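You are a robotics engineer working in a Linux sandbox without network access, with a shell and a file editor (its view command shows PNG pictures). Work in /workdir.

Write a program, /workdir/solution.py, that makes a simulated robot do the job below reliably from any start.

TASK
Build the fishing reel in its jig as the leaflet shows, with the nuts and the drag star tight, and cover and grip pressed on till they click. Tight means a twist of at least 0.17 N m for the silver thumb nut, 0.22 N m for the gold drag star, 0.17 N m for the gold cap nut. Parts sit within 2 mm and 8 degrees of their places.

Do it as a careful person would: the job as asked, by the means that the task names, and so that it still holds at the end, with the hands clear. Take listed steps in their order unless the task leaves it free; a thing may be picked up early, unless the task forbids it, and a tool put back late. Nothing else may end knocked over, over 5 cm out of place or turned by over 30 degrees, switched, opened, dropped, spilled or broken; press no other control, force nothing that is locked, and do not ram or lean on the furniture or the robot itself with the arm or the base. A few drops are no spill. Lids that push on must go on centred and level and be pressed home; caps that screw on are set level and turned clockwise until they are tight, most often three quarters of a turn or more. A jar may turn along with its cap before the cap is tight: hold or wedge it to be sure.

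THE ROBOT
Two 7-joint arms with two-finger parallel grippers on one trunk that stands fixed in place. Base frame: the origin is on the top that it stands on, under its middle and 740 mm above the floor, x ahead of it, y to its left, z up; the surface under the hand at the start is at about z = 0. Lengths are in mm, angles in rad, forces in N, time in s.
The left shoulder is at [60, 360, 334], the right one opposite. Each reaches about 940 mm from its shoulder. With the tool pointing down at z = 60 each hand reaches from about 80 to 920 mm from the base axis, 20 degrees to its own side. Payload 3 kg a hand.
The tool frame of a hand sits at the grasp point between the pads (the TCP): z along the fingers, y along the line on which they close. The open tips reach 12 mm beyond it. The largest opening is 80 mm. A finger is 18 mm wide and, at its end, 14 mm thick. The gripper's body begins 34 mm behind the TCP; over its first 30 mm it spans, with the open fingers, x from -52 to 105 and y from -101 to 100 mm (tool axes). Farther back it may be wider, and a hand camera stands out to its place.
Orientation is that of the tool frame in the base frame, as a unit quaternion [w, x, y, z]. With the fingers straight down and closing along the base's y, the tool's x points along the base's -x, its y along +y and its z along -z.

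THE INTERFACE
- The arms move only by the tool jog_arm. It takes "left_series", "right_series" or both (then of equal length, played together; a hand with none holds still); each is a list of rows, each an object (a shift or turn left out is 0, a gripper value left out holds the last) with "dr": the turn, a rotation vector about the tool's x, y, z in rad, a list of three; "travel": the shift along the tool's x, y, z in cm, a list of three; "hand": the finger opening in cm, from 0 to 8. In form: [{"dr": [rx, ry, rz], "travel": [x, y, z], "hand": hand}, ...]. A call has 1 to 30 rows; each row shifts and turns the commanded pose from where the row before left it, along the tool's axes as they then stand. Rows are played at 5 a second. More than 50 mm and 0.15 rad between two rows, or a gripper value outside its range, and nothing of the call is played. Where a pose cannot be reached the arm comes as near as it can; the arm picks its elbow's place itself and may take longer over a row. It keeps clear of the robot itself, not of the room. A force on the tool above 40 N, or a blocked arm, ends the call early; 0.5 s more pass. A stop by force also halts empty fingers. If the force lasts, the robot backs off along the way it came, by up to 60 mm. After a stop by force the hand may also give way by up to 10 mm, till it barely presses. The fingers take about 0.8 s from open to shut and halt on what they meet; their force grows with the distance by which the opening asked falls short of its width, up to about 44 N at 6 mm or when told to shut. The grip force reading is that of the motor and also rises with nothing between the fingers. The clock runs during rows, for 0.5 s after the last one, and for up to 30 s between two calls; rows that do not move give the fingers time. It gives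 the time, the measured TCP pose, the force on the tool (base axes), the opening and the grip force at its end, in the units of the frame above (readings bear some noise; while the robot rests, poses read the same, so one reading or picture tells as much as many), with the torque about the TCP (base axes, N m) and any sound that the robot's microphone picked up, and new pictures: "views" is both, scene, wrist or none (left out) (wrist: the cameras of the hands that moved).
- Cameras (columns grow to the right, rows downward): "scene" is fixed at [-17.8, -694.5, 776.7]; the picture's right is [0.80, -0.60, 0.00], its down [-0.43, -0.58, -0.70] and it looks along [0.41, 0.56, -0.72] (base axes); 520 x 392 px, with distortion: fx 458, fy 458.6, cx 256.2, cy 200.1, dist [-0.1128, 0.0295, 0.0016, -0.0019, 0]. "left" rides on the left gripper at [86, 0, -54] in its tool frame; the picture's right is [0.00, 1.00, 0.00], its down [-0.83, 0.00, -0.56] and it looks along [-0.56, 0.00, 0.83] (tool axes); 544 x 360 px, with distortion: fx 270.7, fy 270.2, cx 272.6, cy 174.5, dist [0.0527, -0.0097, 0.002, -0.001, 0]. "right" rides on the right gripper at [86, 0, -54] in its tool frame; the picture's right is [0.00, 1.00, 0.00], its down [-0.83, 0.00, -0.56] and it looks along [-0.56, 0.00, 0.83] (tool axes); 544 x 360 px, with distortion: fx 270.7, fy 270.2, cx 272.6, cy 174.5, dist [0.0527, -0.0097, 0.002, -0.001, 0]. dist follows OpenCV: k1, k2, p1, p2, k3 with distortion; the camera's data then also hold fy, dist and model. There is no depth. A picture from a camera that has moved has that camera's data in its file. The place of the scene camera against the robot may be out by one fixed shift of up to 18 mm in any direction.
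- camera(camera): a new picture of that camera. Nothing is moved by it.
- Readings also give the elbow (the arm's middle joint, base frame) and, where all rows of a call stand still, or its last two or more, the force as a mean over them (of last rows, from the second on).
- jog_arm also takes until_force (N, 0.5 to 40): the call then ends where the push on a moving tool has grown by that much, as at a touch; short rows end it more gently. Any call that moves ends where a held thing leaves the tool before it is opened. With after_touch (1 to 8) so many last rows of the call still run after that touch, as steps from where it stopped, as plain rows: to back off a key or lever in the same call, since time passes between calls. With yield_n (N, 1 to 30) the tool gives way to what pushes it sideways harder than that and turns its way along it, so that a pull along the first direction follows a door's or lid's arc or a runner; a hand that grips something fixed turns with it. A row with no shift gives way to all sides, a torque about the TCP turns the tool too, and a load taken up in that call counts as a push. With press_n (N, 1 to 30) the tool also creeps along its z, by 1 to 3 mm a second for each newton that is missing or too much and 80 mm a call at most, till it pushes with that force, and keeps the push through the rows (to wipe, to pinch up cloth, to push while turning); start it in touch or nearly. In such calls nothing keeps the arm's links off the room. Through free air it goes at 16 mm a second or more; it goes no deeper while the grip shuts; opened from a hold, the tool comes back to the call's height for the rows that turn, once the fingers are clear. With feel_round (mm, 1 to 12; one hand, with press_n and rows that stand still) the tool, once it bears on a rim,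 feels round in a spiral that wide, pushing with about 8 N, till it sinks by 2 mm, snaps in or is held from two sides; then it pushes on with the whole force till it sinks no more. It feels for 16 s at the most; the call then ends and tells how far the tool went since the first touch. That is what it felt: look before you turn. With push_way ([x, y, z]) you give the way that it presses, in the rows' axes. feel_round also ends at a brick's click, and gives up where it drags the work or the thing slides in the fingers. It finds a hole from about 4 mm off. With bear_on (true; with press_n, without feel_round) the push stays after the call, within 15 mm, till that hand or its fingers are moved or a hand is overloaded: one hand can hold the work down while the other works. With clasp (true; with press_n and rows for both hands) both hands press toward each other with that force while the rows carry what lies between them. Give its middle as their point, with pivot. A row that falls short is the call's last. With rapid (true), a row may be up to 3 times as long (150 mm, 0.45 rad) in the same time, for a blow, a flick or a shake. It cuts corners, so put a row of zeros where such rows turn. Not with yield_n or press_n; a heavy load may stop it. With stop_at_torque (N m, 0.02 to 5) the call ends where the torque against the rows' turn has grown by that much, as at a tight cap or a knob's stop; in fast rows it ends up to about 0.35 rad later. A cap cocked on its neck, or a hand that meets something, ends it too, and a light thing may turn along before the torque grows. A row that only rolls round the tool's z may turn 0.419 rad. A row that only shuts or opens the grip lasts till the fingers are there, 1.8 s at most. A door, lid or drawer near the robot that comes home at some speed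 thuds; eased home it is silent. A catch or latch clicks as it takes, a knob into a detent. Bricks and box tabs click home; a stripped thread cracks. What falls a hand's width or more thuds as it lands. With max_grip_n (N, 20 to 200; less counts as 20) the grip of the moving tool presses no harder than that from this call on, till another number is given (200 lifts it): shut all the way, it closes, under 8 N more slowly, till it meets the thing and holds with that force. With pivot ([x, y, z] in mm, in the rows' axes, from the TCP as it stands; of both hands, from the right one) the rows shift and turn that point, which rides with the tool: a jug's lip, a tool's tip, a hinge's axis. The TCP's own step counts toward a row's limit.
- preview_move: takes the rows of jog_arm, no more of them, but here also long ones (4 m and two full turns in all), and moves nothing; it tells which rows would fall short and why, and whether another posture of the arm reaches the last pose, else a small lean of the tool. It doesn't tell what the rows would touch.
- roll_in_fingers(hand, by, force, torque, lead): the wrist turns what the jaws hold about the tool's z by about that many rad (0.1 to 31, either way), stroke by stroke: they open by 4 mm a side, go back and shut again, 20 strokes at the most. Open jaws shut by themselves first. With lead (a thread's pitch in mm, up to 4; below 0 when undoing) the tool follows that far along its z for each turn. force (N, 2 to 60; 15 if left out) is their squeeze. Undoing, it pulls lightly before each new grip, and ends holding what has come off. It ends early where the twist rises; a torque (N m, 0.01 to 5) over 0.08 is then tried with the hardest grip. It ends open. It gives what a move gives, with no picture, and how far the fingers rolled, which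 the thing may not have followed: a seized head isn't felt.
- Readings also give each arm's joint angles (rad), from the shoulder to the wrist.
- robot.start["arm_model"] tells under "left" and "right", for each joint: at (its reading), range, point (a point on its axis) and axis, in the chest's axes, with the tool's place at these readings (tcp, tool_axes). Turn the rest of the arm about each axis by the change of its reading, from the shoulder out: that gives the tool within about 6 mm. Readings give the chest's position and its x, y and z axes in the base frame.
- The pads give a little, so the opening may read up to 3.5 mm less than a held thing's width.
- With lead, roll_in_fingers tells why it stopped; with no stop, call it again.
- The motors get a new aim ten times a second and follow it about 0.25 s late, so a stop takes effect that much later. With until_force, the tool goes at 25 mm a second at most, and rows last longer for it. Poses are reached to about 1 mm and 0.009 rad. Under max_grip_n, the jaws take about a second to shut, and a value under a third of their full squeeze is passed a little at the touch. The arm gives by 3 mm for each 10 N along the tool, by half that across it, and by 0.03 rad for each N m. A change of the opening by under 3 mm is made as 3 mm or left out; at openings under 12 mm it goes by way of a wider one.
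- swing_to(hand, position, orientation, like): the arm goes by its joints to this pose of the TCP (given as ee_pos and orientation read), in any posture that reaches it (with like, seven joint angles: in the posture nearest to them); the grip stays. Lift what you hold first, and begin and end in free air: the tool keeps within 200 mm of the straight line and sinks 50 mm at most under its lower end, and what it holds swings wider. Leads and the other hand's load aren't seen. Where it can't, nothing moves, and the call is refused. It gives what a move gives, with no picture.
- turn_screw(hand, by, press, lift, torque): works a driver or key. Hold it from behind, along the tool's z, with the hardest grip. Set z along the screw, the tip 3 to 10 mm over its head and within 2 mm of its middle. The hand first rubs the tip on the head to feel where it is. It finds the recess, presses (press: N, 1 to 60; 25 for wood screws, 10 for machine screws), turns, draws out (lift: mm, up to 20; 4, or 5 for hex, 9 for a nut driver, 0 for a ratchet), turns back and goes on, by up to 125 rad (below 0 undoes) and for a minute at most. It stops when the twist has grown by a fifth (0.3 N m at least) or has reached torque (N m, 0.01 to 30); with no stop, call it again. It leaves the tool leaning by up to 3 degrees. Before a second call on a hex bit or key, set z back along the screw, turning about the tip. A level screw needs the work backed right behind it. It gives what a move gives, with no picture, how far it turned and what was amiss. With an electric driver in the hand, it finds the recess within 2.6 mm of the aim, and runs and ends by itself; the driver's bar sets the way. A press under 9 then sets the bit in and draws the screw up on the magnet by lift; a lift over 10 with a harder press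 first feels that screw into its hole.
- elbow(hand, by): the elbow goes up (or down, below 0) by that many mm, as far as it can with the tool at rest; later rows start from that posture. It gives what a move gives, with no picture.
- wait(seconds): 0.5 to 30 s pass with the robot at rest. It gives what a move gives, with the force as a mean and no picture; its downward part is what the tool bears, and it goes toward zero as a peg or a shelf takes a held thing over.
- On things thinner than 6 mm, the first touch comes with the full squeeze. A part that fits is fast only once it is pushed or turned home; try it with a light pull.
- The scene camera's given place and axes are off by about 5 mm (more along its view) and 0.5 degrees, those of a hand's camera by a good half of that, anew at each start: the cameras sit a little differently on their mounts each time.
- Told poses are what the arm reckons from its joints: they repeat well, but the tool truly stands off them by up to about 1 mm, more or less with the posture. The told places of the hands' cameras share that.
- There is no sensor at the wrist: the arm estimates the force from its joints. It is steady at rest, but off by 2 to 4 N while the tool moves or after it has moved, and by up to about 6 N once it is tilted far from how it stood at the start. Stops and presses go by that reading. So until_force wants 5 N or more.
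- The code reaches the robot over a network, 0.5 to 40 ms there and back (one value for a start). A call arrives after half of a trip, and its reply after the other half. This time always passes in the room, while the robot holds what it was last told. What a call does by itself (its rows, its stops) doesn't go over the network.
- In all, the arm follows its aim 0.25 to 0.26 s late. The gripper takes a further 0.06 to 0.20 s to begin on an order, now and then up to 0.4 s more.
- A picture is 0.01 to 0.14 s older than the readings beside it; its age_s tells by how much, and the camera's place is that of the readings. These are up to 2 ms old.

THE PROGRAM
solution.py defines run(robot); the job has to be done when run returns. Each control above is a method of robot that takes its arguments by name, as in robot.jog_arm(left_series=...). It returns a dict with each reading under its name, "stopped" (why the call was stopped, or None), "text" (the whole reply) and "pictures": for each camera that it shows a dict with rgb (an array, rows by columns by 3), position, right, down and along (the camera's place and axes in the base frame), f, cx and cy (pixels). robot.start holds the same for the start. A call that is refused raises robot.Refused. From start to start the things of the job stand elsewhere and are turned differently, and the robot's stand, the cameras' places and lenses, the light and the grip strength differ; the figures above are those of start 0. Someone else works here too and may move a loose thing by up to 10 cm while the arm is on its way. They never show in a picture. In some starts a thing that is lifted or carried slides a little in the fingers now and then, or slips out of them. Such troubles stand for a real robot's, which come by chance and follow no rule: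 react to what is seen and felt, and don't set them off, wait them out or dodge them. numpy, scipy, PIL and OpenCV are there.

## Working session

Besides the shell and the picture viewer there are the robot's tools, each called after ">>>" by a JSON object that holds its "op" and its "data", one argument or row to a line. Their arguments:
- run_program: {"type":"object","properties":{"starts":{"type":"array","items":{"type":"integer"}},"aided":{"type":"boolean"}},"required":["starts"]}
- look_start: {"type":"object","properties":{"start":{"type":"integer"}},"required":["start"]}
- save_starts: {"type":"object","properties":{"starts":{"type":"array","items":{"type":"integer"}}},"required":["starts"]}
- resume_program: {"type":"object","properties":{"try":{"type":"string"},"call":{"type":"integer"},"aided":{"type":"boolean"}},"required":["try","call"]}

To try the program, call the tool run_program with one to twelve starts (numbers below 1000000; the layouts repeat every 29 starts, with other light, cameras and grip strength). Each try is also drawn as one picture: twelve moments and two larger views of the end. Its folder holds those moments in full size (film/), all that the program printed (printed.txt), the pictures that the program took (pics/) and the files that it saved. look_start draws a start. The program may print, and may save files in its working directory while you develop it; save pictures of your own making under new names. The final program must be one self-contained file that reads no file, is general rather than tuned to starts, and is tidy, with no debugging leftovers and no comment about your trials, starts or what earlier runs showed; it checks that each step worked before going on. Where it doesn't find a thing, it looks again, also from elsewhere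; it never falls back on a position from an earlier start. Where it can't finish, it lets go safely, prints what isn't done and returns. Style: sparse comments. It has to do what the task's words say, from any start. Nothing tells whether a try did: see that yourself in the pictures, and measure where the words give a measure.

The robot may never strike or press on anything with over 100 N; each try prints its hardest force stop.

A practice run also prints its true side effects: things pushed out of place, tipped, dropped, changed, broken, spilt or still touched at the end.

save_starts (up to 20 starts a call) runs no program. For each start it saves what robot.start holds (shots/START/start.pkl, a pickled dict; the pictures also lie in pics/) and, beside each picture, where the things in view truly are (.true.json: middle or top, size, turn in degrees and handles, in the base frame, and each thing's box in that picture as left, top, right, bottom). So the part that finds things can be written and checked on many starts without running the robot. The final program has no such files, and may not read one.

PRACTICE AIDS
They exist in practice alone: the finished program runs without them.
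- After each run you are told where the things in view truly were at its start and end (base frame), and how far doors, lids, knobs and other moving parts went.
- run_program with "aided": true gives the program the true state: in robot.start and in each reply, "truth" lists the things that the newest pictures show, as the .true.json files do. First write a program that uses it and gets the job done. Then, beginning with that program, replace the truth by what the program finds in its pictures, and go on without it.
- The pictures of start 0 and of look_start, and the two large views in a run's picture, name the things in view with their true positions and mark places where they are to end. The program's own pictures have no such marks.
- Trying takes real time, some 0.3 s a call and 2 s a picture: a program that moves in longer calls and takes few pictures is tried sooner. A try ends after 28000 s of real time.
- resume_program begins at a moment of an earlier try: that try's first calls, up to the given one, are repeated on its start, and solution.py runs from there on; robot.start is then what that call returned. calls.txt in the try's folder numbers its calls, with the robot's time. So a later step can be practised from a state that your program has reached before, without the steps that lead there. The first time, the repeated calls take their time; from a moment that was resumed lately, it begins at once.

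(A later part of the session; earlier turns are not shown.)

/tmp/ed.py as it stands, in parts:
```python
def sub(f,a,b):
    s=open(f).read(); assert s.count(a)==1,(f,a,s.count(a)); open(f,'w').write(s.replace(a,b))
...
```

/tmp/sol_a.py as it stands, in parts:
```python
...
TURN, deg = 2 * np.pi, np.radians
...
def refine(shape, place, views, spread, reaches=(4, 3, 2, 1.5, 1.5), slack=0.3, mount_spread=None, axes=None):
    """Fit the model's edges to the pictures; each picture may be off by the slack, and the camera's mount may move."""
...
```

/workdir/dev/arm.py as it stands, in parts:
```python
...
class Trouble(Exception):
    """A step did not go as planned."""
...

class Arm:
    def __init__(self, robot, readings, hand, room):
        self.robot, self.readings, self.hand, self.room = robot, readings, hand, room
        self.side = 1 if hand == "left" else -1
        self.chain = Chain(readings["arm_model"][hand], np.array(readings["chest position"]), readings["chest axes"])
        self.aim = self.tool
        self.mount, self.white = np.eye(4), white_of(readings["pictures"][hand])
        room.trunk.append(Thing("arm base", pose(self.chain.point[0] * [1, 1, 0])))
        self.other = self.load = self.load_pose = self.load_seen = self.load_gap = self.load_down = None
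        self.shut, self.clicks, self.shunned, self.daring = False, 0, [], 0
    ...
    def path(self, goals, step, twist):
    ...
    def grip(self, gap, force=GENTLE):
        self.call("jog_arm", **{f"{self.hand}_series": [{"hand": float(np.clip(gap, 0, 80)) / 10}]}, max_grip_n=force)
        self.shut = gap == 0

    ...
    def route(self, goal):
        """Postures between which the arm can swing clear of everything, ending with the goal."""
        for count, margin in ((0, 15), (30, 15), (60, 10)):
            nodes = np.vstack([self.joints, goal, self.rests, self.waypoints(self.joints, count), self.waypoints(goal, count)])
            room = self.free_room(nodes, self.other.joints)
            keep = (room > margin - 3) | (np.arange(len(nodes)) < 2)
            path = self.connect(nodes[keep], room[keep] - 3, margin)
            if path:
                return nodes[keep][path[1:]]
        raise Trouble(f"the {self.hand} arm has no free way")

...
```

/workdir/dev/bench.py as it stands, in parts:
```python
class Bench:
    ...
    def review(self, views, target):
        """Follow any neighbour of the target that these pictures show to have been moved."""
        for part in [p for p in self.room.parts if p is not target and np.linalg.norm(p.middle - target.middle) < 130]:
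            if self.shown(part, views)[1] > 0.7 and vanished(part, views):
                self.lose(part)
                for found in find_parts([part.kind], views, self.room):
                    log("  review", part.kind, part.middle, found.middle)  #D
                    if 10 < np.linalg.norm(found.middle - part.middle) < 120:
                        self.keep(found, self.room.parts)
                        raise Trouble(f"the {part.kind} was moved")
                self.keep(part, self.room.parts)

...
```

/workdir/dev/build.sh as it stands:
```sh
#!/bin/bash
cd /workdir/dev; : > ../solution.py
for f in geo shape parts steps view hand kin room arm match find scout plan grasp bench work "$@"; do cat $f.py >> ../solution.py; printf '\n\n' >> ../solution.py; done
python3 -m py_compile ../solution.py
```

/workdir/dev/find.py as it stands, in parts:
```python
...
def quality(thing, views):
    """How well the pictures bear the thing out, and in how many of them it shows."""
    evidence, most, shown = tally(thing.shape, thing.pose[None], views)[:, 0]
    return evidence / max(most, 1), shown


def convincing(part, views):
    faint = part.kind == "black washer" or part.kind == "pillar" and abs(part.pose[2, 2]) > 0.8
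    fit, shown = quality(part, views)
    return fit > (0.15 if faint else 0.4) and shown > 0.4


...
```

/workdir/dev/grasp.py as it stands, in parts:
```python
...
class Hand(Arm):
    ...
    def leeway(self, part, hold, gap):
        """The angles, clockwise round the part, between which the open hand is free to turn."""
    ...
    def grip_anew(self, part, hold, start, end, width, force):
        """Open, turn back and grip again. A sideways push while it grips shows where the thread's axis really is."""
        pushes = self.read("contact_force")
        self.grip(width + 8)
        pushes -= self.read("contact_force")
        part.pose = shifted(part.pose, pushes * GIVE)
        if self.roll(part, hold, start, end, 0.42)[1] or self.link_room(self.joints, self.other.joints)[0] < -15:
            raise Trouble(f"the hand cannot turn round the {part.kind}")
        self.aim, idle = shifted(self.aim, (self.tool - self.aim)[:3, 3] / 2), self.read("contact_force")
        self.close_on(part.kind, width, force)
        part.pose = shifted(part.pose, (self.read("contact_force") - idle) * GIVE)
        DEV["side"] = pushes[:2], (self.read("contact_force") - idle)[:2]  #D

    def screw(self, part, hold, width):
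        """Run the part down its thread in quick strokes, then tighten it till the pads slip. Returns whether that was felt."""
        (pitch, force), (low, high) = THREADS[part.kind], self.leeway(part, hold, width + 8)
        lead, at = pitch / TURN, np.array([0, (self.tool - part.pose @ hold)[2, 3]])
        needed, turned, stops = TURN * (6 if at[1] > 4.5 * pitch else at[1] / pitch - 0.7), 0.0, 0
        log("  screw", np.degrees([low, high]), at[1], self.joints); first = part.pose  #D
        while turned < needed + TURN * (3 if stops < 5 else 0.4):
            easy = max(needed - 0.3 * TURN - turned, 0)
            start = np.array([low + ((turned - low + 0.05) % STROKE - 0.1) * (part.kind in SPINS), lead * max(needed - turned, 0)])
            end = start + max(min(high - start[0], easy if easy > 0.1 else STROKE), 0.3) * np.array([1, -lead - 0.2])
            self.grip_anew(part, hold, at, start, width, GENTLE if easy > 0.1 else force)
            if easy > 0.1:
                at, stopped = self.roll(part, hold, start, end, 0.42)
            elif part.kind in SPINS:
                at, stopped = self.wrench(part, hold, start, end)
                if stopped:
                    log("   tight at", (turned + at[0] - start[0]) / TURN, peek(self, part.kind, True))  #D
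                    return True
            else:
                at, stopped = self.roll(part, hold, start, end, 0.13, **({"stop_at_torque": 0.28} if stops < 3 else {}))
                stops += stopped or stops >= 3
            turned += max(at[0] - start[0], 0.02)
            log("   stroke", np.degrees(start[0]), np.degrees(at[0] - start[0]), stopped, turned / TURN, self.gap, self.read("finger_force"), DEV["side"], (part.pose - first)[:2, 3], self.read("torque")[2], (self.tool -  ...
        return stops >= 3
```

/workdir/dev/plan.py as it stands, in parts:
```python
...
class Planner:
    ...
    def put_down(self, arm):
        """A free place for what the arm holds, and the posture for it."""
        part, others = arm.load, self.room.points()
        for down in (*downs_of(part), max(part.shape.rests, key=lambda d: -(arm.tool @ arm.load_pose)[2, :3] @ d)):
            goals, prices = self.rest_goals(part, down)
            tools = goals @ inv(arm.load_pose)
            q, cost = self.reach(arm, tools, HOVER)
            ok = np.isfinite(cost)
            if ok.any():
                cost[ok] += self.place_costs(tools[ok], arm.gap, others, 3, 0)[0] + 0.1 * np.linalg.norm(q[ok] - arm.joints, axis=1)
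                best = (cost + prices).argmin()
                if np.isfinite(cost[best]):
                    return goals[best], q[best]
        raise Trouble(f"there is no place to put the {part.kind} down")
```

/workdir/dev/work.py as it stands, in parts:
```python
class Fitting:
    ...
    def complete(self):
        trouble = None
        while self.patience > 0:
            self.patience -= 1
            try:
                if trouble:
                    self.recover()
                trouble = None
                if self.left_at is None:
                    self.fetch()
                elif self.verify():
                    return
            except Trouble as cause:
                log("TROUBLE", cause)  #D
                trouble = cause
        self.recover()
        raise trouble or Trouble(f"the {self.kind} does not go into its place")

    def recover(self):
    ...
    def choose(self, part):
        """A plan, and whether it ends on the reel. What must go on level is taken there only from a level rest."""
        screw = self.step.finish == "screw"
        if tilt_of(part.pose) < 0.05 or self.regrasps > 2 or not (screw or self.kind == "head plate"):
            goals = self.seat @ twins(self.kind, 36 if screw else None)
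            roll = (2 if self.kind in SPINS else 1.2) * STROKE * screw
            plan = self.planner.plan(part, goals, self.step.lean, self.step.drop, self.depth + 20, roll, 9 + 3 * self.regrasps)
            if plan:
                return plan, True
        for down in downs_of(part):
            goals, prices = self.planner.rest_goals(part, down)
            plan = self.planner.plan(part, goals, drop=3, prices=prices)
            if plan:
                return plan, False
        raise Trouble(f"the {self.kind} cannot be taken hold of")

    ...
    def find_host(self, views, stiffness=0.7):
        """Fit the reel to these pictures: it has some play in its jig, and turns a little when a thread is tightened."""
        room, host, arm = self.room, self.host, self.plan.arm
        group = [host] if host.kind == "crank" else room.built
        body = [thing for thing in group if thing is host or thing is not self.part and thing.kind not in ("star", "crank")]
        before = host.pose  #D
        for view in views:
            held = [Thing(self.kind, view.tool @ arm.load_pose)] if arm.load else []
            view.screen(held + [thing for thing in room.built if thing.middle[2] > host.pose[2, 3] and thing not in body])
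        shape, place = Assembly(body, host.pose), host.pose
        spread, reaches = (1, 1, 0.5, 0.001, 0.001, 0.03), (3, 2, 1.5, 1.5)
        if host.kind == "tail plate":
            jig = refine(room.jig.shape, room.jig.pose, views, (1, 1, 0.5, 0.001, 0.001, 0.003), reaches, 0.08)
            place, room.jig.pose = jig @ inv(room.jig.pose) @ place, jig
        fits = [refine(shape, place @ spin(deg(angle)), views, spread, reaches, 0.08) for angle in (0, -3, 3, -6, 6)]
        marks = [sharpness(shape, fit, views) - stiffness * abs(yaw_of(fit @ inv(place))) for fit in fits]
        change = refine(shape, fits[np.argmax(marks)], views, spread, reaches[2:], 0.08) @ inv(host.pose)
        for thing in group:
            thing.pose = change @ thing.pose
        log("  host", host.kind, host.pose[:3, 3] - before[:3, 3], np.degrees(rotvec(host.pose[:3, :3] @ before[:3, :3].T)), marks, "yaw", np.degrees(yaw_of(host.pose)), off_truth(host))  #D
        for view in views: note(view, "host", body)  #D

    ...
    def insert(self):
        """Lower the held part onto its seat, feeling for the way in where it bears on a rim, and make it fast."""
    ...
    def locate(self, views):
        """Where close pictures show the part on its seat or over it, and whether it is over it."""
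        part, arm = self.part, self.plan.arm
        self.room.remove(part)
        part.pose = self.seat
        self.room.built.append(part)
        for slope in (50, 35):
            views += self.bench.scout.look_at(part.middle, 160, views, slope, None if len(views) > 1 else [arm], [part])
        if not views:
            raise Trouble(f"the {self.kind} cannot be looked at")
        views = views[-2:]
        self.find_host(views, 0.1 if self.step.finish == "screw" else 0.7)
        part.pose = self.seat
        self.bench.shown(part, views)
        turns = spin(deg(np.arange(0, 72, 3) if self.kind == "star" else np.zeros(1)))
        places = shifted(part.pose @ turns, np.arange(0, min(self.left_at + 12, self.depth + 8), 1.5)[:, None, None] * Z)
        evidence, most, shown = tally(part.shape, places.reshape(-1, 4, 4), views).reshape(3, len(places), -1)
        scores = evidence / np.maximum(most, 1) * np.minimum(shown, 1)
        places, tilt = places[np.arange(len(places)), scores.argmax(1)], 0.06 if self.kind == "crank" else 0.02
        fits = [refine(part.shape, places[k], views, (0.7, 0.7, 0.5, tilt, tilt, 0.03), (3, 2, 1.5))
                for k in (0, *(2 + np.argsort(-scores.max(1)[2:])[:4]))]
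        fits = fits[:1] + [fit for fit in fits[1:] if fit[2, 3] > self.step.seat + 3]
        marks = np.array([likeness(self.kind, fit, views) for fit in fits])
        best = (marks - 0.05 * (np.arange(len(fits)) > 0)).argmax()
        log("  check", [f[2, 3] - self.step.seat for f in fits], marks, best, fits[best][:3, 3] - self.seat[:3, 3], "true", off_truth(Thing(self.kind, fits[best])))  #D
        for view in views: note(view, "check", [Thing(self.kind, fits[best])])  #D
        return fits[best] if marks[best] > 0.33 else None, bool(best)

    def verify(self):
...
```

```bash
cd /workdir/runs; for d in 028_*; do echo $d; grep -h ' host ' $d/log.txt | python3 -c "
import sys,re
v=[]
for l in sys.stdin:
    g=re.findall(r'\(([^()]*)\)',l); m=max(map(float,g[2].split())); v.append((l.split()[0],l.split()[2][:2],m))
print(' '.join(f'{k}{m:.2f}' for c,k,m in v))
"; done; cat /tmp/ed.py; sed -n 1,70p /workdir/dev/parts.py
```

```text
028_start29
ta0.35 ta0.34 ta0.36 ta0.31 ta0.29 ta0.25 ta0.32 ta0.28 ta0.30 ta0.29 ta0.33 ta0.44 fr0.31 fr0.28 fr0.24 fr0.30 fr0.31 fr0.34 fr0.36 fr0.35 fr0.30 fr0.31 fr0.30 fr0.32 fr0.34 fr0.31 fr0.32 fr0.33 fr0.28 fr0.29 fr0.30 fr0.35 fr0.35 fr0.35 fr0.34 fr0.31 fr0.29 fr0.33 fr0.37 cr0.34 cr0.38
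028_start34
ta0.24 ta0.33 ta0.38 ta0.35 ta0.39 ta0.28 ta0.26 ta0.29 ta0.30 ta0.28 ta0.31 ta0.40 ta0.43 fr0.28 fr0.22 fr0.18 fr0.27 fr0.33 fr0.32 fr0.33 fr0.28 fr0.33 fr0.30 fr0.32 fr0.33 fr0.34 fr0.32 fr0.31 fr0.33 fr0.35 fr0.34 fr0.32 fr0.34 fr0.36 fr0.11 fr0.14
028_start37
ta0.37 ta0.36 ta0.36 ta0.31 ta0.31 ta0.31 ta0.33 ta0.29 ta0.37 ta0.30 ta0.35 ta0.35 fr0.32 fr0.30 fr0.28 fr0.32 fr0.40 fr0.33 fr0.38 fr0.31 fr0.35 fr0.34 fr0.39 fr0.33 fr0.39 fr0.34 fr0.37 fr0.33 fr0.37 fr0.34 fr0.34 fr0.36 fr0.37 fr0.34 fr0.37 fr0.45 fr0.39 fr0.39 fr0.40 cr0.33 cr0.55
028_start38
ta0.35 ta0.31 ta0.42 ta0.31 ta0.24 ta0.28 ta0.29 ta0.31 ta0.30 ta0.26 ta0.33 ta0.36 fr0.28 fr0.22 fr0.21 fr0.25 fr0.31 fr0.28 fr0.35 fr0.29 fr0.34 fr0.29 fr0.32 fr0.30 fr0.33 fr0.30 fr0.32 fr0.30 fr0.29 fr0.30 fr0.31 fr0.30 fr0.28 fr0.34 fr0.35 fr0.40 fr0.37 cr0.37 cr0.51
028_start43
ta0.36 ta0.35 ta0.39 ta0.31 ta0.29 ta0.30 ta0.31 ta0.33 ta0.34 ta0.29 ta0.30 ta0.29 fr0.24 fr0.32 fr0.22 fr0.25 fr0.28 fr0.27 fr0.31 fr0.28 fr0.34 fr0.27 fr0.32 fr0.32 fr0.25 fr0.30 fr0.36 fr0.31
028_start45
ta0.41 ta0.38 ta0.44 ta0.29
def sub(f,a,b):
    s=open(f).read(); assert s.count(a)==1,(f,a,s.count(a)); open(f,'w').write(s.replace(a,b))
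def between(f,a,b,new):
    s=open(f).read(); i=s.index(a); j=s.index(b,i) if b else len(s); open(f,'w').write(s[:i]+new+s[j:])
def polar(r, angle):
    return r * np.cos(deg(angle)), r * np.sin(deg(angle))


LONG_RODS, SHORT_RODS = [polar(44, 110), polar(44, -110)], [polar(44, 30), polar(44, -30)]
SHAFT, PIN, TUBES = (-25.0, 0.0), (62.0, 0.0), [(0.0, 22.0), (0.0, -22.0)]
STAR_ARMS = [hull(circle(3.6, 9, 0), circle(4.3, 22.7, 0)) @ turn(Z * a)[:2, :2].T for a in deg(np.arange(0, 360, 72))]


def bore(top, at=(0.0, 0.0), radius=3.1, chamfer=1.5):
    return lathe(None, (radius + chamfer, 0), (radius, chamfer), (radius, top - chamfer), (radius + chamfer, top), at=at)


HEAD_PLATE = [rod(BLACK, 52, 0, 10), rod(GOLD, 52, 4, 6), rod(SILVER, 6, 10, 59, SHAFT),
              prism(SILVER, oblong(7.8, 5.8, *SHAFT), 59, 66), rod(SILVER, 2.8, 66, 75, SHAFT)]
TAIL_PLATE = [rod(BLACK, 51.8, 18, 27), rod(None, 7.8, 20, 27), *(rod(SILVER, 2.7, 27, 110, at) for at in LONG_RODS),
              *(rod(SILVER, 2.7, 27, 97.5, at) for at in SHORT_RODS)]
SOLIDS = {
    "bush": [lathe(GOLD, (7.3, 0), (7.3, 6.7), (11, 6.7), (11, 16)), lathe(None, (3.3, 0), (3.3, 14.3), (5, 16))],
    "spool": [lathe(SILVER, (3, 0), (3, 5.2), (35.5, 5.2), (35.5, 7.2), (28.7, 10.2), (28.7, 61.5), (35.5, 65), (35.5, 67)),
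              rod(BRAID, 28.7, 10.2, 61.5), lathe(None, (28.3, 62.7), (34, 67)),
              lathe(SILVER, (7.2, 62.7), (7.2, 71.8), (3.1, 71.8), (3.1, 91.5))],
    "pillar": [rod(SILVER, 6.5, 0, 64), bore(64)],
    "foot": [*(rod(SILVER, 6.5, 0, 64, at) for at in TUBES), prism(SILVER, oblong(5, 44, 3), 20, 44),
             prism(SILVER, oblong(12, 20, 11), 24, 40), prism(SILVER, oblong(3.5, 91.5, 17.7), 23, 41),
             *(bore(64, at) for at in TUBES)],
    "head plate": [*HEAD_PLATE, *(rod(None, 2.9, 0, 10, at) for at in LONG_RODS + SHORT_RODS + [(0, 0)])],
    "frame": [*HEAD_PLATE, *(rod(SILVER, 2.7, 10, 18.5, at) for at in LONG_RODS), rod(SILVER, 3.1, 10, 24),
              *(rod(None, 2.9, 6, 10, at) for at in SHORT_RODS)],
    "tail plate": TAIL_PLATE,
    "nut": [lathe(SILVER, (7, 0), (7, 4), (12.6, 4), (12.6, 14)), rod(None, 2.7, 0, 14)],
    "gear": [rod(GOLD, 16.7, 0, 10), bore(10, radius=6.2, chamfer=1)],
    "pinion": [rod(SILVER, 6.5, 0, 12), bore(12, radius=3.2, chamfer=1)],
    "black washer": [rod(BLACK, 15, 0, 2.5), rod(None, 6.1, 0, 2.5)],
    "steel washer": [rod(SILVER, 15, 0, 3), rod(None, 6.3, 0, 3)],
    "sleeve": [lathe(SILVER, (15, 0), (15, 2), (9, 2), (9, 17)), rod(None, 6, 0, 17)],
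    "cover": [prism(BLACK, hull(circle(21.4), circle(11.2, 25)), 0, 25), prism(None, hull(circle(19), circle(9, 25)), 0, 22),
              rod(None, 9.4, 0, 25)],
    "star": [rod(GOLD, 10.4, 0, 11.7), *(prism(GOLD, arm, 2, 10.7) for arm in STAR_ARMS), rod(None, 5.8, 0, 12)],
    "crank": [prism(SILVER, hull(circle(9, -15), circle(9, *PIN)), 0, 8), prism(None, oblong(8.3, 6.3), 0, 8),
              rod(SILVER, 2.8, 8, 29.5, PIN)],
    "cap": [lathe(GOLD, (12.4, 0), (12.4, 10.3), (9.2, 14)), rod(None, 3, 0, 10)],
    "grip": [lathe(BLACK, (7.5, 0), (7.5, 5), (11, 5), (13.4, 8), (13.4, 28), (9.4, 32)), rod(None, 3.1, 0, 24)],
    "jig": [prism(WOOD, hull(*(circle(6, x, y) for x in (-66.5, 66.5) for y in (-66.5, 66.5))), 0, 18),
            *TAIL_PLATE, *(rod(SILVER, 6.1, 18, 24.3, polar(59, a)) for a in (45, 135, 225, 315))],
    "left board": [prism(WOOD, oblong(220, 320), 0, 10), prism(WOOD, oblong(8, 16, -61, 100), 10, 33),
                   rod(WOOD, 10, 10, 18, (-70, -125)), rod(WOOD, 11, 10, 24, (55, 110)),
                   *(rod(WOOD, 2.4, 10, 22, at) for at in ((-72, -60.5), (-72, -5.5), (-78, 78), (-78, 122)))],
    "right board": [prism(WOOD, oblong(220, 320), 0, 10), *(prism(WOOD, oblong(26, 8, 68, y), 10, 18) for y in (-100, -64)),
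                    *(lathe(WOOD, (10, 10), (10, 18), (4.5, 18), (4.5, 22), at=(-5, y)) for y in (125, 55, -15)),
                    rod(WOOD, 2.5, 10, 15, (-75, 125))],
    "post": [rod(BLACK, 51, 0, 75), prism(BLACK, oblong(112, 60, 20), 75, 108), prism(BLACK, oblong(90, 64, -55), 100, 250)],
    "pole": [prism(BLACK, oblong(170, 110, -115), 250, 950)],
    "arm base": [prism(OTHER, hull(circle(72), oblong(26, 192, -8), oblong(2, 136, -140)), 0, 27),
                 prism(OTHER, hull(circle(66), oblong(40, 160, -30), oblong(2, 130, -140)), 27, 80)],
    "leaflet": [prism(OTHER, np.array([[0.0, 0], [193, 0], [134, 265]]), -210, 210)],
}

SEATS = {"pillar": (0, [(-72, -60.5, 10), (-72, -5.5, 10)]), "steel washer": (1, [(-5, 55, 18)]),
         "black washer": (1, [(-5, 125, 18), (-5, -15, 18)])}
LARGE = ["spool", "head plate", "foot", "crank", "cover", "star"]
SMALL = ["bush", "gear", "cap", "pillar", "pillar", "nut", "nut", "pinion", "steel washer", "sleeve",
         "black washer", "black washer", "grip"]


@cache
def shape_of(kind):
    coarse = {"post": 3.0, "pole": 9.0, "arm base": 3.0, "leaflet": 4.0, "left board": 1.0, "right board": 1.0}
    return Shape(*SOLIDS[kind], cell=coarse.get(kind, 0.5), detail=500 if kind in ("jig", *coarse) else 90)
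```

```bash
pkill -f t72.py; cd /workdir/dev; mkdir -p old/ctx8; cp *.py old/ctx8/; cat > /tmp/e1.py <<'EOF'
import sys; sys.path.insert(0,'/tmp')
from ed import *
sub('arm.py','''class Arm:
''','''class Cramped(Trouble):
    """There is no way to do it with the usual margins."""


class Arm:
''')
sub('arm.py','raise Trouble(f"the {self.hand} arm has no free way")','raise Cramped(f"the {self.hand} arm has no free way")')
sub('plan.py','raise Trouble(f"there is no place','raise Cramped(f"there is no place')
sub('work.py','raise Trouble(f"the {self.kind} cannot be taken hold of")','raise Cramped(f"the {self.kind} cannot be taken hold of")')
sub('work.py','''                trouble = cause
''','''                trouble = cause
                for arm in self.bench.arms:
                    arm.daring = min(arm.daring + 7 * isinstance(cause, Cramped), 14)
''')
sub('work.py','''        change = refine(shape, fits[np''','''        if max(marks) < 0.14:
            self.patience -= 6
            raise Trouble("the reel does not stand in its jig as it should")
        change = refine(shape, fits[np''')
sub('work.py','''        return fits[best] if marks[best] > 0.33 else None, bool(best)
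''','''        proud = self.step.finish == "screw" and fits[best][2, 3] > self.step.seat + 1
        return fits[best] if marks[best] > 0.33 else None, best > 0 or proud
''')
sub('grasp.py','self.grip(width + 8)','self.grip(1.3 * width)')
sub('grasp.py','self.leeway(part, hold, width + 8)','self.leeway(part, hold, 1.3 * width)')
sub('grasp.py','''        lead, at = pitch / TURN, np.array([0, (self.tool - part.pose @ hold)[2, 3]])
''','''        lead, first, at = pitch / TURN, part.pose, np.array([0, (self.tool - part.pose @ hold)[2, 3]])
''')
sub('grasp.py','; first = part.pose  #D','  #D')
sub('grasp.py','''            if easy > 0.1:
                at, stopped''','''            if np.linalg.norm((part.pose - first)[:3, 3]) > 5:
                raise Trouble(f"the {part.kind} does not keep to its axis")
            if easy > 0.1:
                at, stopped''')
sub('find.py','return fit > (0.15 if faint else 0.4) and shown > 0.4','return fit > (0.15 if faint else 0.25 if part.kind == "pinion" else 0.4) and shown > 0.4')
sub('bench.py','if 10 < np.linalg.norm(found.middle - part.middle) < 120:','if 10 < np.linalg.norm(found.middle - part.middle) < 120 and quality(found, views)[0] > 0.35:')
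EOF
python3 /tmp/e1.py && ./build.sh devlib devrun && cat /tmp/t47.py && cat /tmp/t72.py; grep -h 'review\|moved' /workdir/runs/02[6-8]*/log.txt | head -40
```

```text
# dry run of the flow with a kinematic stand-in, from a recorded state
import os; os.makedirs('/tmp/dry',exist_ok=True); os.chdir('/tmp/dry'); open('log.txt','w')
exec(open('/workdir/solution.py').read())
class Fake:
    class Refused(Exception): pass
    def __init__(s,rd):
        s.r=dict(rd,stopped=None); s.r.pop('heard',None); s.ch={h:Chain(rd['arm_model'][h],np.array(rd['chest position']),rd['chest axes']) for h in('left','right')}; s.w=25; s.n=0
    def set(s,h,q,T=None):
        T=s.ch[h].forward(q)[0][0] if T is None else T
        s.r.update({h+'_joint angles':list(q),h+'_ee_pos':list(T[:3,3]),h+'_orientation':Rotation.from_matrix(T[:3,:3]).as_quat(scalar_first=True)}); return dict(s.r)
    def swing_to(s,hand,position,orientation,like): return s.set(hand,np.array(like),pose(position,Rotation.from_quat(orientation,scalar_first=True).as_matrix()))
    def wait(s,seconds): return dict(s.r)
    def jog_arm(s,**kw):
        stop=None
        for h in('left','right'):
            if h+'_series' not in kw: continue
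            q=np.array(s.r[h+'_joint angles']); P=pose(kw.get('pivot',(0,0,0))); T=pose(s.r[h+'_ee_pos'],Rotation.from_quat(s.r[h+'_orientation'],scalar_first=True).as_matrix())
            for r in kw[h+'_series']:
                assert np.linalg.norm(r.get('dr',[0,0,0]))<=(0.45 if kw.get('rapid') else 0.15),r
                T=T@P@pose(np.array(r.get('travel',[0,0,0]))*10,turn(r.get('dr',[0,0,0])))@inv(P)
                if 'hand' in r: s.r[h+'_finger_gap']=r['hand']*10 or s.w
                q=s.ch[h].solve(T,q,rounds=6)[0][0]
                if 'stop_at_torque' in kw:
                    s.n+=1
                    if s.n>25: stop='torque'; break
            s.set(h,q,T)
        return dict(s.r,stopped=stop)
    def camera(s,camera):
        T=pose(s.r[camera+'_ee_pos'],Rotation.from_quat(s.r[camera+'_orientation'],scalar_first=True).as_matrix()); R=T[:3,:3]
        return dict(s.r,pictures={camera:dict(rgb=np.random.default_rng(0).integers(60,90,(360,544,3)).astype(np.uint8),position=apply(T,CAMERA),right=R@Y,down=R@np.cross(CAMERA_AXIS,Y),along=R@CAMERA_AXIS,f=270,cx=272,cy=175)})
for run,call in (('014_start2',401),('026_start2',1649),('026_start2',2138),('026_start2',1577)):
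    st=pickle.load(open(f'/workdir/runs/{run}/state_{call:04d}.pkl','rb')); F=Fake(st['rd']); bench=bench_of(F,st); f=Fitting(STEPS[st['step']],bench)
    part=f.part=next(p for p in bench.room.parts if p.kind==f.kind)
    for _ in range(2):
        plan,direct=f.choose(part); F.w=plan.width; arm=plan.arm; part.pose=plan.pick@inv(plan.hold); arm.grip(plan.gap)
        bench.stereo(arm,shifted(plan.pick,Z*HOVER),plan.pick_joints,part.middle,[part]); arm.take(part,plan.hold,plan.width); arm.move(shifted(arm.aim,Z*HOVER))
        if direct: break
        f.set_down(arm)
    f.plan,f.twin=plan,inv(f.seat)@plan.goal
    if f.step.finish=='screw':
        low=arm.lower; arm.lower=lambda h:low(h+6.5*THREADS[f.kind][0])
    f.mount(); print(f.kind,plan.cost,f.fast,f.locate([])[1]); f.regrip(shifted(f.seat,Z*4)); f.recover(); retire(arm)
print(open('log.txt').read()[:9000])
open('log.txt','w')
f.verify(); print(f.left_at, bench.missing); print(open('log.txt').read()[:3000])
# random placements: plan + route
import sys,os
src=open('/tmp/t61.py').read().replace("/workdir/solution.py",os.environ.get('SOL','/workdir/solution.py')); __name__='x'; exec(src)
def put(arm,q,gap=None):
    T=arm.chain.forward(q)[0][0]; rd=arm.readings; h=arm.hand; rd[h+'_joint angles']=q; rd[h+'_ee_pos']=T[:3,3]; rd[h+'_orientation']=Rotation.from_matrix(T[:3,:3]).as_quat(scalar_first=True); arm.aim=T
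    if gap is not None: rd[h+'_finger_gap']=gap
def case(seed):
    rng=np.random.default_rng(seed); run=['028_start29','028_start34','028_start38','028_start43','028_start45','028_start37'][seed%6]
    step=[0,1,2,3,5,6,8,9,13,14,15,16,17,18,2,14,16][seed//6%17]
    bench=bench_at(first(run),step); kind=STEPS[step].kind; ps=[p for p in bench.room.parts if p.kind==kind]
    if not ps: ps=[Thing(kind,np.eye(4))]; bench.room.parts+=ps
    for a in bench.arms: put(a,a.home)
    part=ps[0]; drop(bench,part,usual_down(kind),rng); return bench,step,part,rng,run
if os.environ.get('RANGE'):
  for seed in eval(os.environ['RANGE']):
    bench,step,part,rng,run=case(seed); head=f"{seed} {run[4:]} {part.kind} ({part.middle[0]:.0f},{part.middle[1]:.0f}) y{np.degrees(yaw_of(part.pose)):.0f}"
    f=Fitting(STEPS[step],bench); t0=time.process_time()
    msg=''
    for dare in (0,7,14,14):
        for a in bench.arms: a.daring=dare
        try:
            plan,direct=f.choose(part); arm=plan.arm; put(arm,arm.home,plan.gap); msg+=f" {'direct' if direct else 'rest'} c{plan.cost:.1f} {arm.hand}"
            q=arm.chain.solve(shifted(plan.pick,Z*HOVER),plan.pick_joints,rounds=20)[0][0]
            try: arm.route(q); msg+=' OK'; break
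            except Trouble: msg+=' NOWAY'; arm.shunned.append(q)
        except Trouble:
            msg+=' FAIL'
            if dare==14: break
    print(head,msg,f'cpu{time.process_time()-t0:.0f}',flush=True)
[220]   review pinion (321.69 -321.10 16.03) -0.05 0.76 (105.45 -586.64 6.01)
[220] TROUBLE the pinion was moved
[236]   review star (285.46 -420.03 16.18) -0.01 1.00 None
[236]   review black washer (351.13 -279.13 19.18) -0.08 1.00 (598.76 -590.15 15.29)
[236] TROUBLE the black washer was moved
[895] TROUBLE the pinion was moved
[917] TROUBLE the pinion was moved
[939] TROUBLE the pinion was moved
[961] TROUBLE the pinion was moved
[983] TROUBLE the pinion was moved
[1005] TROUBLE the pinion was moved
[1027] TROUBLE the pinion was moved
[154]   review black washer (350.06 -39.80 19.22) -0.10 1.00 (678.44 689.39 17.06)
[154] TROUBLE the black washer was moved
[244]   review gear (53.71 -234.53 5.13) -0.04 1.00 None
[282]   review gear (53.71 -234.53 5.13) -0.08 1.00 None
[808] TROUBLE the nut was moved
[112]   review pillar (283.12 309.92 42.02) -0.03 0.96 None
[913] TROUBLE the pinion seems to have been moved
[1469] TROUBLE swing_to was refused: it found no way there; nothing moved
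[100]   review pillar (282.26 259.91 42.15) (325.34 349.98 21.72)
[100] TROUBLE the pillar was moved
[108]   review pillar (282.36 204.44 42.10) (318.00 265.41 42.01)
[108] TROUBLE the pillar was moved
[192] TROUBLE the spool seems to have been moved
[638] TROUBLE the nut seems to have been moved
[655] TROUBLE the nut seems to have been moved
[958] TROUBLE the pinion seems to have been moved
[107]   review pillar (282.84 254.58 42.13) (282.41 255.41 42.07)
[865] TROUBLE the pinion seems to have been moved
[1251] TROUBLE swing_to was refused: it found no way there; nothing moved
```

```bash
cd /workdir/dev; sed -i 's/^class Fake:/_fh=Fitting.find_host\ndef _f2(s,*a):\n    try: _fh(s,*a)\n    except Trouble: pass\nFitting.find_host=_f2\nclass Fake:/' /tmp/t47.py; time python3 /tmp/t47.py 2>&1 | cut -c1-170 | grep -v stroke | head -70
```

```text
nut 0.5206851531955118 True False
star 2.748113850908323 False False
grip 1.0593751986133533 False False
cover 6.356725365172313 False False
[11]   gap 25.00 25 0.00 (0.00 -0.00 -0.00) (1.00 1.10 -0.40)
[12]    held (0.00 0.02 -0.07) px 0.17 (0.02 -0.05 -0.08 -0.07) true <0.2 0.8 0.1 y-68.0 t0>
[17]    held (0.02 -0.02 -0.06) px 0.12 (0.01 -0.05 -0.05 -0.05) true <-97.6 2.8 136.0 y-68.0 t0>
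[17]   host frame (0.01 -0.03 -0.04) (0.04 -0.01 -0.05) (0.24 0.21 0.20 0.16 0.17) yaw -0.58 <2.8 -1.9 34.0 y-96.0 t4>
[19]    held (0.02 -0.02 -0.06) px 0.12 (0.01 -0.04 -0.05 -0.04) true <-97.6 3.0 119.0 y-68.0 t0>
[20]    lower 0.00 (1.00 1.10 -0.40) False {'arm_model': {'left': {'at': [0.35709, -0.05201, 0.07522, 2.20837, 0.00419, 0.98506, 0.43022], 'range': [[-2.86234, 2.86234], 
[20]   inserted (0.00 0.00 6.50) drop 0.00 inside 7.80
[20]   screw (0.00 88.00) 6.50 (1.09 0.12 0.00 2.55 -0.00 0.47 -0.99)
[161]   host frame (-0.02 0.20 0.01) (0.00 -0.00 -0.05) (0.25 0.24 0.25 0.24 0.24) yaw -0.63 <2.9 -2.1 34.0 y-96.0 t4>
[161]   check (0.00 4.50 6.00 7.50) (0.00 0.00 0.00 0.00) 0 (0.00 0.00 0.00) true <-50.6 83.4 -101.7 y-68.0 t0>
[167]   gap 25.00 25 0.00 (0.00 0.00 0.00) (1.00 1.10 -0.40)
[168]    held (0.00 0.02 -0.07) px 0.17 (0.02 -0.06 -0.08 -0.07) true <-97.4 3.2 105.7 y-68.0 t0>
[169]    lower 0.00 (1.00 1.10 -0.40) False {'arm_model': {'left': {'at': [0.35709, -0.05201, 0.07522, 2.20837, 0.00419, 0.98506, 0.43022], 'range': [[-2.86234, 2.86234],
[169]   inserted (-0.00 -0.00 6.50) drop 0.00 inside 7.80
[169]   screw (0.00 88.00) 6.50 (1.09 0.12 0.00 2.55 -0.00 0.47 -0.99)
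None ['cover']
[1074]   host frame (0.01 -0.09 0.04) (0.01 0.02 -0.20) (0.24 0.21 0.21 0.17 0.17) yaw -2.47 <0.3 -0.4 -0.2 y-93.0 t0>
[1074]   check (0.04 5.96 7.60 10.47) (0.25 0.22 0.23 0.24) 0 (-0.11 0.13 0.04) true <159.0 -7.2 -101.2 y-144.0 t0>
[1082]   host frame (0.01 -0.04 -0.06) (0.02 0.02 -0.04) (0.24 0.21 0.21 0.17 0.17) yaw -2.51 <0.3 -0.3 -0.2 y-93.0 t0>
[1082]   check (0.03 4.47 6.07 3.16 9.13) (0.21 0.31 0.30 0.26 0.25) 1 (-0.01 -0.01 4.47) true <158.9 -7.1 -105.7 y-144.0 t0>

real	1m4.014s
user	1m5.288s
sys	0m0.351s
```

>>> {"op": "run_program", "data": {
  "starts": [30,32,33,35,36,39],
  "aided": true
}}

```text
start 30: the program ran to its end; ended at 2298 s after 1456 calls; force stops 0; side effects: none; picture: runs/032_start30/film.png
truly, at the start (base frame, mm): brass spool bush middle [346.0, 356.0, 18.0], turned -62.0 degrees; green braid spool middle [406.0, 472.0, 46.0], turned 4.0 degrees; reel foot middle [188.0, 532.0, 13.0], turned 9.0 degrees; frame pillar middle [197.0, 313.0, 42.0], turned -103.0 degrees; frame pillar middle [185.0, 260.0, 42.0], turned -103.0 degrees; reel head plate middle [288.0, 231.0, 48.0], turned 122.0 degrees; steel pinion middle [456.0, -59.0, 6.0], turned 94.0 degrees; brass main gear middle [457.0, -116.0, 15.0], turned -71.0 degrees; black drag washer middle [350.0, -140.0, 19.0], turned -90.0 degrees; steel drag washer middle [350.0, -210.0, 20.0], turned -90.0 degrees; black drag washer middle [350.0, -280.0, 19.0], turned -90.0 degrees; flanged drag sleeve middle [266.0, -451.0, 9.0], turned -165.0 degrees; crank arm middle [416.0, -345.0, 27.0], turned 80.0 degrees; silver thumb nut middle [385.0, 55.0, 7.0], turned 179.0 degrees; silver thumb nut middle [501.0, 328.0, 7.0], turned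 -144.0 degrees; black gear cover middle [249.0, -367.0, 23.0], turned -95.0 degrees
truly, at the end (base frame, mm): green braid spool middle [285.0, 1.0, 70.0], turned 63.0 degrees; reel foot middle [329.0, -1.0, 60.0], turned 87.0 degrees; frame pillar middle [272.0, 43.0, 60.0], turned 23.0 degrees; frame pillar middle [267.0, -39.0, 60.0], turned 40.0 degrees; reel head plate middle [285.0, 1.0, 129.0], turned -94.0 degrees; flanged drag sleeve middle [260.0, 3.0, 128.0], turned 144.0 degrees; crank arm middle [283.0, 1.0, 166.0], turned -96.0 degrees; silver thumb nut middle [272.0, 43.0, 109.0], turned -68.0 degrees; silver thumb nut middle [268.0, -39.0, 109.0], turned 71.0 degrees; black gear cover middle [267.0, 2.0, 114.0], turned -94.0 degrees; gold drag star middle [261.0, 4.0, 143.0], turned 47.0 degrees; gold cap nut middle [260.0, 3.0, 166.0], turned -98.0 degrees; black crank grip middle [321.0, -3.0, 175.0], turned -16.0 degrees
end at step 19

start 32: the program ran to its end; ended at 1921 s after 1236 calls; force stops 0; side effects: none; picture: runs/032_start32/film.png
truly, at the start (base frame, mm): brass spool bush middle [191.0, 169.0, 8.0], turned -164.0 degrees; green braid spool middle [453.0, 479.0, 47.0], turned 141.0 degrees; reel foot middle [486.0, 313.0, 13.0], turned 80.0 degrees; frame pillar middle [276.0, 286.0, 42.0], turned -91.0 degrees; frame pillar middle [275.0, 231.0, 42.0], turned -91.0 degrees; reel head plate middle [391.0, 191.0, 48.0], turned -91.0 degrees; brass main gear middle [392.0, -62.0, 5.0], turned 161.0 degrees; black drag washer middle [354.0, -154.0, 19.0], turned -90.0 degrees; steel drag washer middle [354.0, -224.0, 20.0], turned -90.0 degrees; black drag washer middle [354.0, -294.0, 19.0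], turned -90.0 degrees; flanged drag sleeve middle [465.0, -315.0, 19.0], turned -174.0 degrees; crank arm middle [400.0, -403.0, 25.0], turned 89.0 degrees; silver thumb nut middle [456.0, -20.0, 7.0], turned -27.0 degrees; silver thumb nut middle [403.0, 35.0, 7.0], turned 162.0 degrees; black gear cover middle [418.0, -235.0, 23.0], turned -121.0 degrees; gold drag star middle [278.0, -290.0, 16.0], turned -50.0 degrees
truly, at the end (base frame, mm): green braid spool middle [270.0, 3.0, 76.0], turned 179.0 degrees; reel foot middle [312.0, -13.0, 66.0], turned -113.0 degrees; frame pillar middle [241.0, -28.0, 61.0], turned 166.0 degrees; reel head plate middle [268.0, -4.0, 135.0], turned -114.0 degrees; crank arm middle [264.0, -9.0, 169.0], turned -118.0 degrees; silver thumb nut middle [271.0, 42.0, 119.0], turned 69.0 degrees; silver thumb nut middle [239.0, -33.0, 109.0], turned 118.0 degrees; black gear cover middle [252.0, 5.0, 120.0], turned -114.0 degrees; gold drag star middle [246.0, 4.0, 148.0], turned -37.0 degrees; gold cap nut middle [243.0, 2.0, 172.0], turned -133.0 degrees; black crank grip middle [129.0, -89.0, 16.0], turned -129.0 degrees
end at step 17

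start 33: the program ran to its end; ended at 2315 s after 1466 calls; force stops 0; side effects: none; picture: runs/032_start33/film.png
truly, at the start (base frame, mm): brass spool bush middle [274.0, 95.0, 9.0], turned -25.0 degrees; green braid spool middle [244.0, 456.0, 47.0], turned -1.0 degrees; reel foot middle [386.0, 508.0, 13.0], turned -47.0 degrees; frame pillar middle [283.0, 260.0, 42.0], turned -90.0 degrees; frame pillar middle [283.0, 205.0, 42.0], turned -90.0 degrees; reel head plate middle [155.0, 230.0, 38.0], turned 94.0 degrees; steel pinion middle [178.0, -78.0, 6.0], turned 18.0 degrees; brass main gear middle [435.0, 28.0, 5.0], turned -8.0 degrees; black drag washer middle [350.0, -140.0, 19.0], turned -90.0 degrees; steel drag washer middle [350.0, -211.0, 20.0], turned -90.0 degrees; black drag washer middle [350.0, -280.0, 19.0], turned -90.0 degrees; flanged drag sleeve middle [304.0, -349.0, 19.0], turned -113.0 degrees; crank arm middle [307.0, -189.0, 25.0], turned 96.0 degrees; silver thumb nut middle [232.0, 368.0, 7.0], turned 159.0 degrees; silver thumb nut middle [323.0, 196.0, 17.0], turned -14.0 degrees; black gear cover middle [169.0, -262.0, 13.0], turned 22.0 degrees
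truly, at the end (base frame, mm): green braid spool middle [285.0, 0.0, 70.0], turned 142.0 degrees; reel foot middle [330.0, -1.0, 60.0], turned 87.0 degrees; frame pillar middle [268.0, -40.0, 60.0], turned 32.0 degrees; reel head plate middle [285.0, 1.0, 129.0], turned -93.0 degrees; crank arm middle [284.0, 0.0, 166.0], turned -95.0 degrees; silver thumb nut middle [272.0, 43.0, 109.0], turned 31.0 degrees; silver thumb nut middle [268.0, -40.0, 109.0], turned -167.0 degrees; black gear cover middle [267.0, 1.0, 114.0], turned -97.0 degrees; gold drag star middle [258.0, 1.0, 143.0], turned -169.0 degrees; gold cap nut middle [260.0, 2.0, 166.0], turned -157.0 degrees; black crank grip middle [322.0, -4.0, 175.0], turned 136.0 degrees
end at step 19

start 35: the program ran to its end; ended at 2200 s after 1465 calls; force stops 0; side effects: none; picture: runs/032_start35/film.png
truly, at the start (base frame, mm): green braid spool middle [513.0, 384.0, 46.0], turned 76.0 degrees; reel foot middle [332.0, 541.0, 13.0], turned 153.0 degrees; reel head plate middle [329.0, 340.0, 48.0], turned 96.0 degrees; brass main gear middle [202.0, -301.0, 5.0], turned 163.0 degrees; flanged drag sleeve middle [516.0, -160.0, 9.0], turned -33.0 degrees; crank arm middle [351.0, -335.0, 23.0], turned 14.0 degrees; black gear cover middle [479.0, -255.0, 19.0], turned 110.0 degrees; black crank grip middle [419.0, -92.0, 26.0], turned 39.0 degrees; leaflet middle [589.0, 100.0, 133.0], turned -90.0 degrees; address label middle [370.0, -610.0, 75.0], turned -90.0 degrees; label feeder middle [396.0, -610.0, 38.0], turned -90.0 degrees; parts board middle [355.0, -165.0, 11.0], turned -90.0 degrees
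truly, at the end (base frame, mm): green braid spool middle [285.0, 101.0, 70.0], turned -46.0 degrees; reel foot middle [330.0, 99.0, 60.0], turned 87.0 degrees; frame pillar middle [268.0, 61.0, 60.0], turned 33.0 degrees; reel head plate middle [285.0, 101.0, 129.0], turned -93.0 degrees; flanged drag sleeve middle [259.0, 102.0, 128.0], turned 66.0 degrees; crank arm middle [283.0, 101.0, 166.0], turned -95.0 degrees; silver thumb nut middle [268.0, 60.0, 109.0], turned 45.0 degrees; black gear cover middle [267.0, 102.0, 114.0], turned -93.0 degrees; gold drag star middle [257.0, 102.0, 143.0], turned -178.0 degrees; gold cap nut middle [260.0, 102.0, 166.0], turned -56.0 degrees; black crank grip middle [321.0, 98.0, 175.0], turned 99.0 degrees
truly, parts that move: shipping box left top flap turns from 90 (shut) to 0 (open) degrees: 0 at the start, 0 to 0 on the way, 0 at the end; shipping box left wall turns from 90 (shut) to 0 (open) degrees: 2 at the start, 2 to 2 on the way, 2 at the end; shipping box left bottom flap turns from 90 (shut) to 0 (open) degrees: 0 at the start, 0 to 0 on the way, 0 at the end
end at step 19

start 36: the program ran to its end; ended at 2041 s after 1281 calls; force stops 0; side effects: boat tail tipped; boat tail was pushed out of place; boat crank is still touched; boat cap nut is still touched; picture: runs/032_start36/film.png
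truly, at the start (base frame, mm): brass spool bush middle [386.0, -46.0, 8.0], turned -147.0 degrees; green braid spool middle [505.0, 345.0, 46.0], turned 7.0 degrees; reel foot middle [542.0, 513.0, 13.0], turned -44.0 degrees; frame pillar middle [286.0, 256.0, 42.0], turned -90.0 degrees; frame pillar middle [286.0, 201.0, 42.0], turned -90.0 degrees; reel head plate middle [403.0, 163.0, 48.0], turned -90.0 degrees; steel pinion middle [166.0, -52.0, 6.0], turned 78.0 degrees; brass main gear middle [441.0, 50.0, 5.0], turned 92.0 degrees; black drag washer middle [350.0, -140.0, 19.0], turned -90.0 degrees; steel drag washer middle [350.0, -210.0, 20.0], turned -90.0 degrees; black drag washer middle [350.0, -280.0, 19.0], turned -90.0 degrees; flanged drag sleeve middle [182.0, -382.0, 9.0], turned -152.0 degrees; crank arm middle [460.0, -345.0, 27.0], turned -143.0 degrees; silver thumb nut middle [330.0, 286.0, 17.0], turned 47.0 degrees; black gear cover middle [255.0, -224.0, 23.0], turned 68.0 degrees; gold drag star middle [416.0, -212.0, 16.0], turned -15.0 degrees
truly, at the end (base frame, mm): crank arm middle [29.0, -7.0, 57.0], turned 73.0 degrees; gold drag star middle [55.0, -27.0, 56.0], turned 115.0 degrees
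end at step 17

start 39: the program ran to its end; ended at 2153 s after 1455 calls; force stops 0; side effects: none; picture: runs/032_start39/film.png
truly, at the start (base frame, mm): brass spool bush middle [190.0, 226.0, 8.0], turned -76.0 degrees; green braid spool middle [190.0, 443.0, 46.0], turned 104.0 degrees; reel foot middle [350.0, 510.0, 23.0], turned -55.0 degrees; frame pillar middle [283.0, 360.0, 42.0], turned -90.0 degrees; frame pillar middle [283.0, 305.0, 42.0], turned -90.0 degrees; reel head plate middle [415.0, 298.0, 48.0], turned -104.0 degrees; steel pinion middle [173.0, -1.0, 6.0], turned 112.0 degrees; brass main gear middle [150.0, -177.0, 5.0], turned 48.0 degrees; black drag washer middle [350.0, -40.0, 19.0], turned -90.0 degrees; steel drag washer middle [350.0, -110.0, 20.0], turned -90.0 degrees; black drag washer middle [350.0, -180.0, 19.0], turned -90.0 degrees; flanged drag sleeve middle [297.0, -107.0, 19.0], turned -56.0 degrees; crank arm middle [411.0, 31.0, 15.0], turned 53.0 degrees; silver thumb nut middle [307.0, 236.0, 17.0], turned -116.0 degrees; silver thumb nut middle [398.0, 567.0, 7.0], turned 110.0 degrees; black gear cover middle [244.0, 0.0, 18.0], turned 103.0 degrees
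truly, at the end (base frame, mm): green braid spool middle [284.0, 101.0, 70.0], turned 126.0 degrees; reel foot middle [330.0, 99.0, 60.0], turned -93.0 degrees; frame pillar middle [268.0, 61.0, 60.0], turned 132.0 degrees; reel head plate middle [284.0, 101.0, 129.0], turned -93.0 degrees; flanged drag sleeve middle [260.0, 102.0, 128.0], turned -23.0 degrees; crank arm middle [283.0, 101.0, 166.0], turned -95.0 degrees; silver thumb nut middle [272.0, 143.0, 109.0], turned -140.0 degrees; silver thumb nut middle [268.0, 61.0, 109.0], turned 0.0 degrees; black gear cover middle [267.0, 102.0, 114.0], turned -93.0 degrees; gold drag star middle [262.0, 103.0, 143.0], turned 12.0 degrees; gold cap nut middle [259.0, 103.0, 166.0], turned -175.0 degrees; black crank grip middle [321.0, 97.0, 175.0], turned 147.0 degrees
end at step 19
```

```bash
cd /workdir/runs; for d in 032_*; do echo $d; grep -h 'TROUBLE\|SLID\|gone\|FORCE\|END\|Error' $d/log.txt | cut -c1-170; done
```

```text
032_start30
[1029] TROUBLE the right arm has no free way
[1056] TROUBLE the right arm has no free way
[1456] END 19 3794.94
032_start32
[108] TROUBLE the bush seems to have been moved
[352] TROUBLE the nut seems to have been moved
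[360]   gone nut (403.40 35.15 7.06) <56.6 16.9 -0.1 y165.0 t0>
[716] TROUBLE the pinion seems to have been moved
[1204] TROUBLE the cap is not held as it should be
[1214] TROUBLE the reel does not stand in its jig as it should
[1220] TROUBLE the reel does not stand in its jig as it should
[1226] TROUBLE the reel does not stand in its jig as it should
[1232] TROUBLE the reel does not stand in its jig as it should
[1236] END 17 3111.11
032_start33
[215] TROUBLE the spool does not go in
[1017] TROUBLE the sleeve seems to have been moved
[1024]   gone sleeve (303.49 -349.78 18.56) <54.5 -20.2 0.4 y-117.0 t0>
[1257]    SLID
[1350] TROUBLE the hand cannot turn round the cap
[1466] END 19 3781.37
032_start35
[323]    SLID
[325]    SLID
[569] TROUBLE the nut slipped out
[888] TROUBLE the steel washer slipped out
[1464] END 19 3595.50
032_start36
[108]    SLID
[241] TROUBLE the pillar seems to have been moved
[896] TROUBLE the sleeve cannot be taken hold of
[908] TROUBLE the left arm did not get through: out of reach
[923] TROUBLE the left arm did not get through: out of reach
[1247] TROUBLE the cap is not held as it should be
[1257] TROUBLE the reel does not stand in its jig as it should
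[1263] TROUBLE the reel does not stand in its jig as it should
[1269] TROUBLE the reel does not stand in its jig as it should
[1275] TROUBLE the reel does not stand in its jig as it should
[1279] END 17 3471.85
032_start39
[692]   gone gear (150.07 -178.03 5.26) <-0.1 1.0 -0.3 y48.0 t0>
[1455] END 19 3916.94
```

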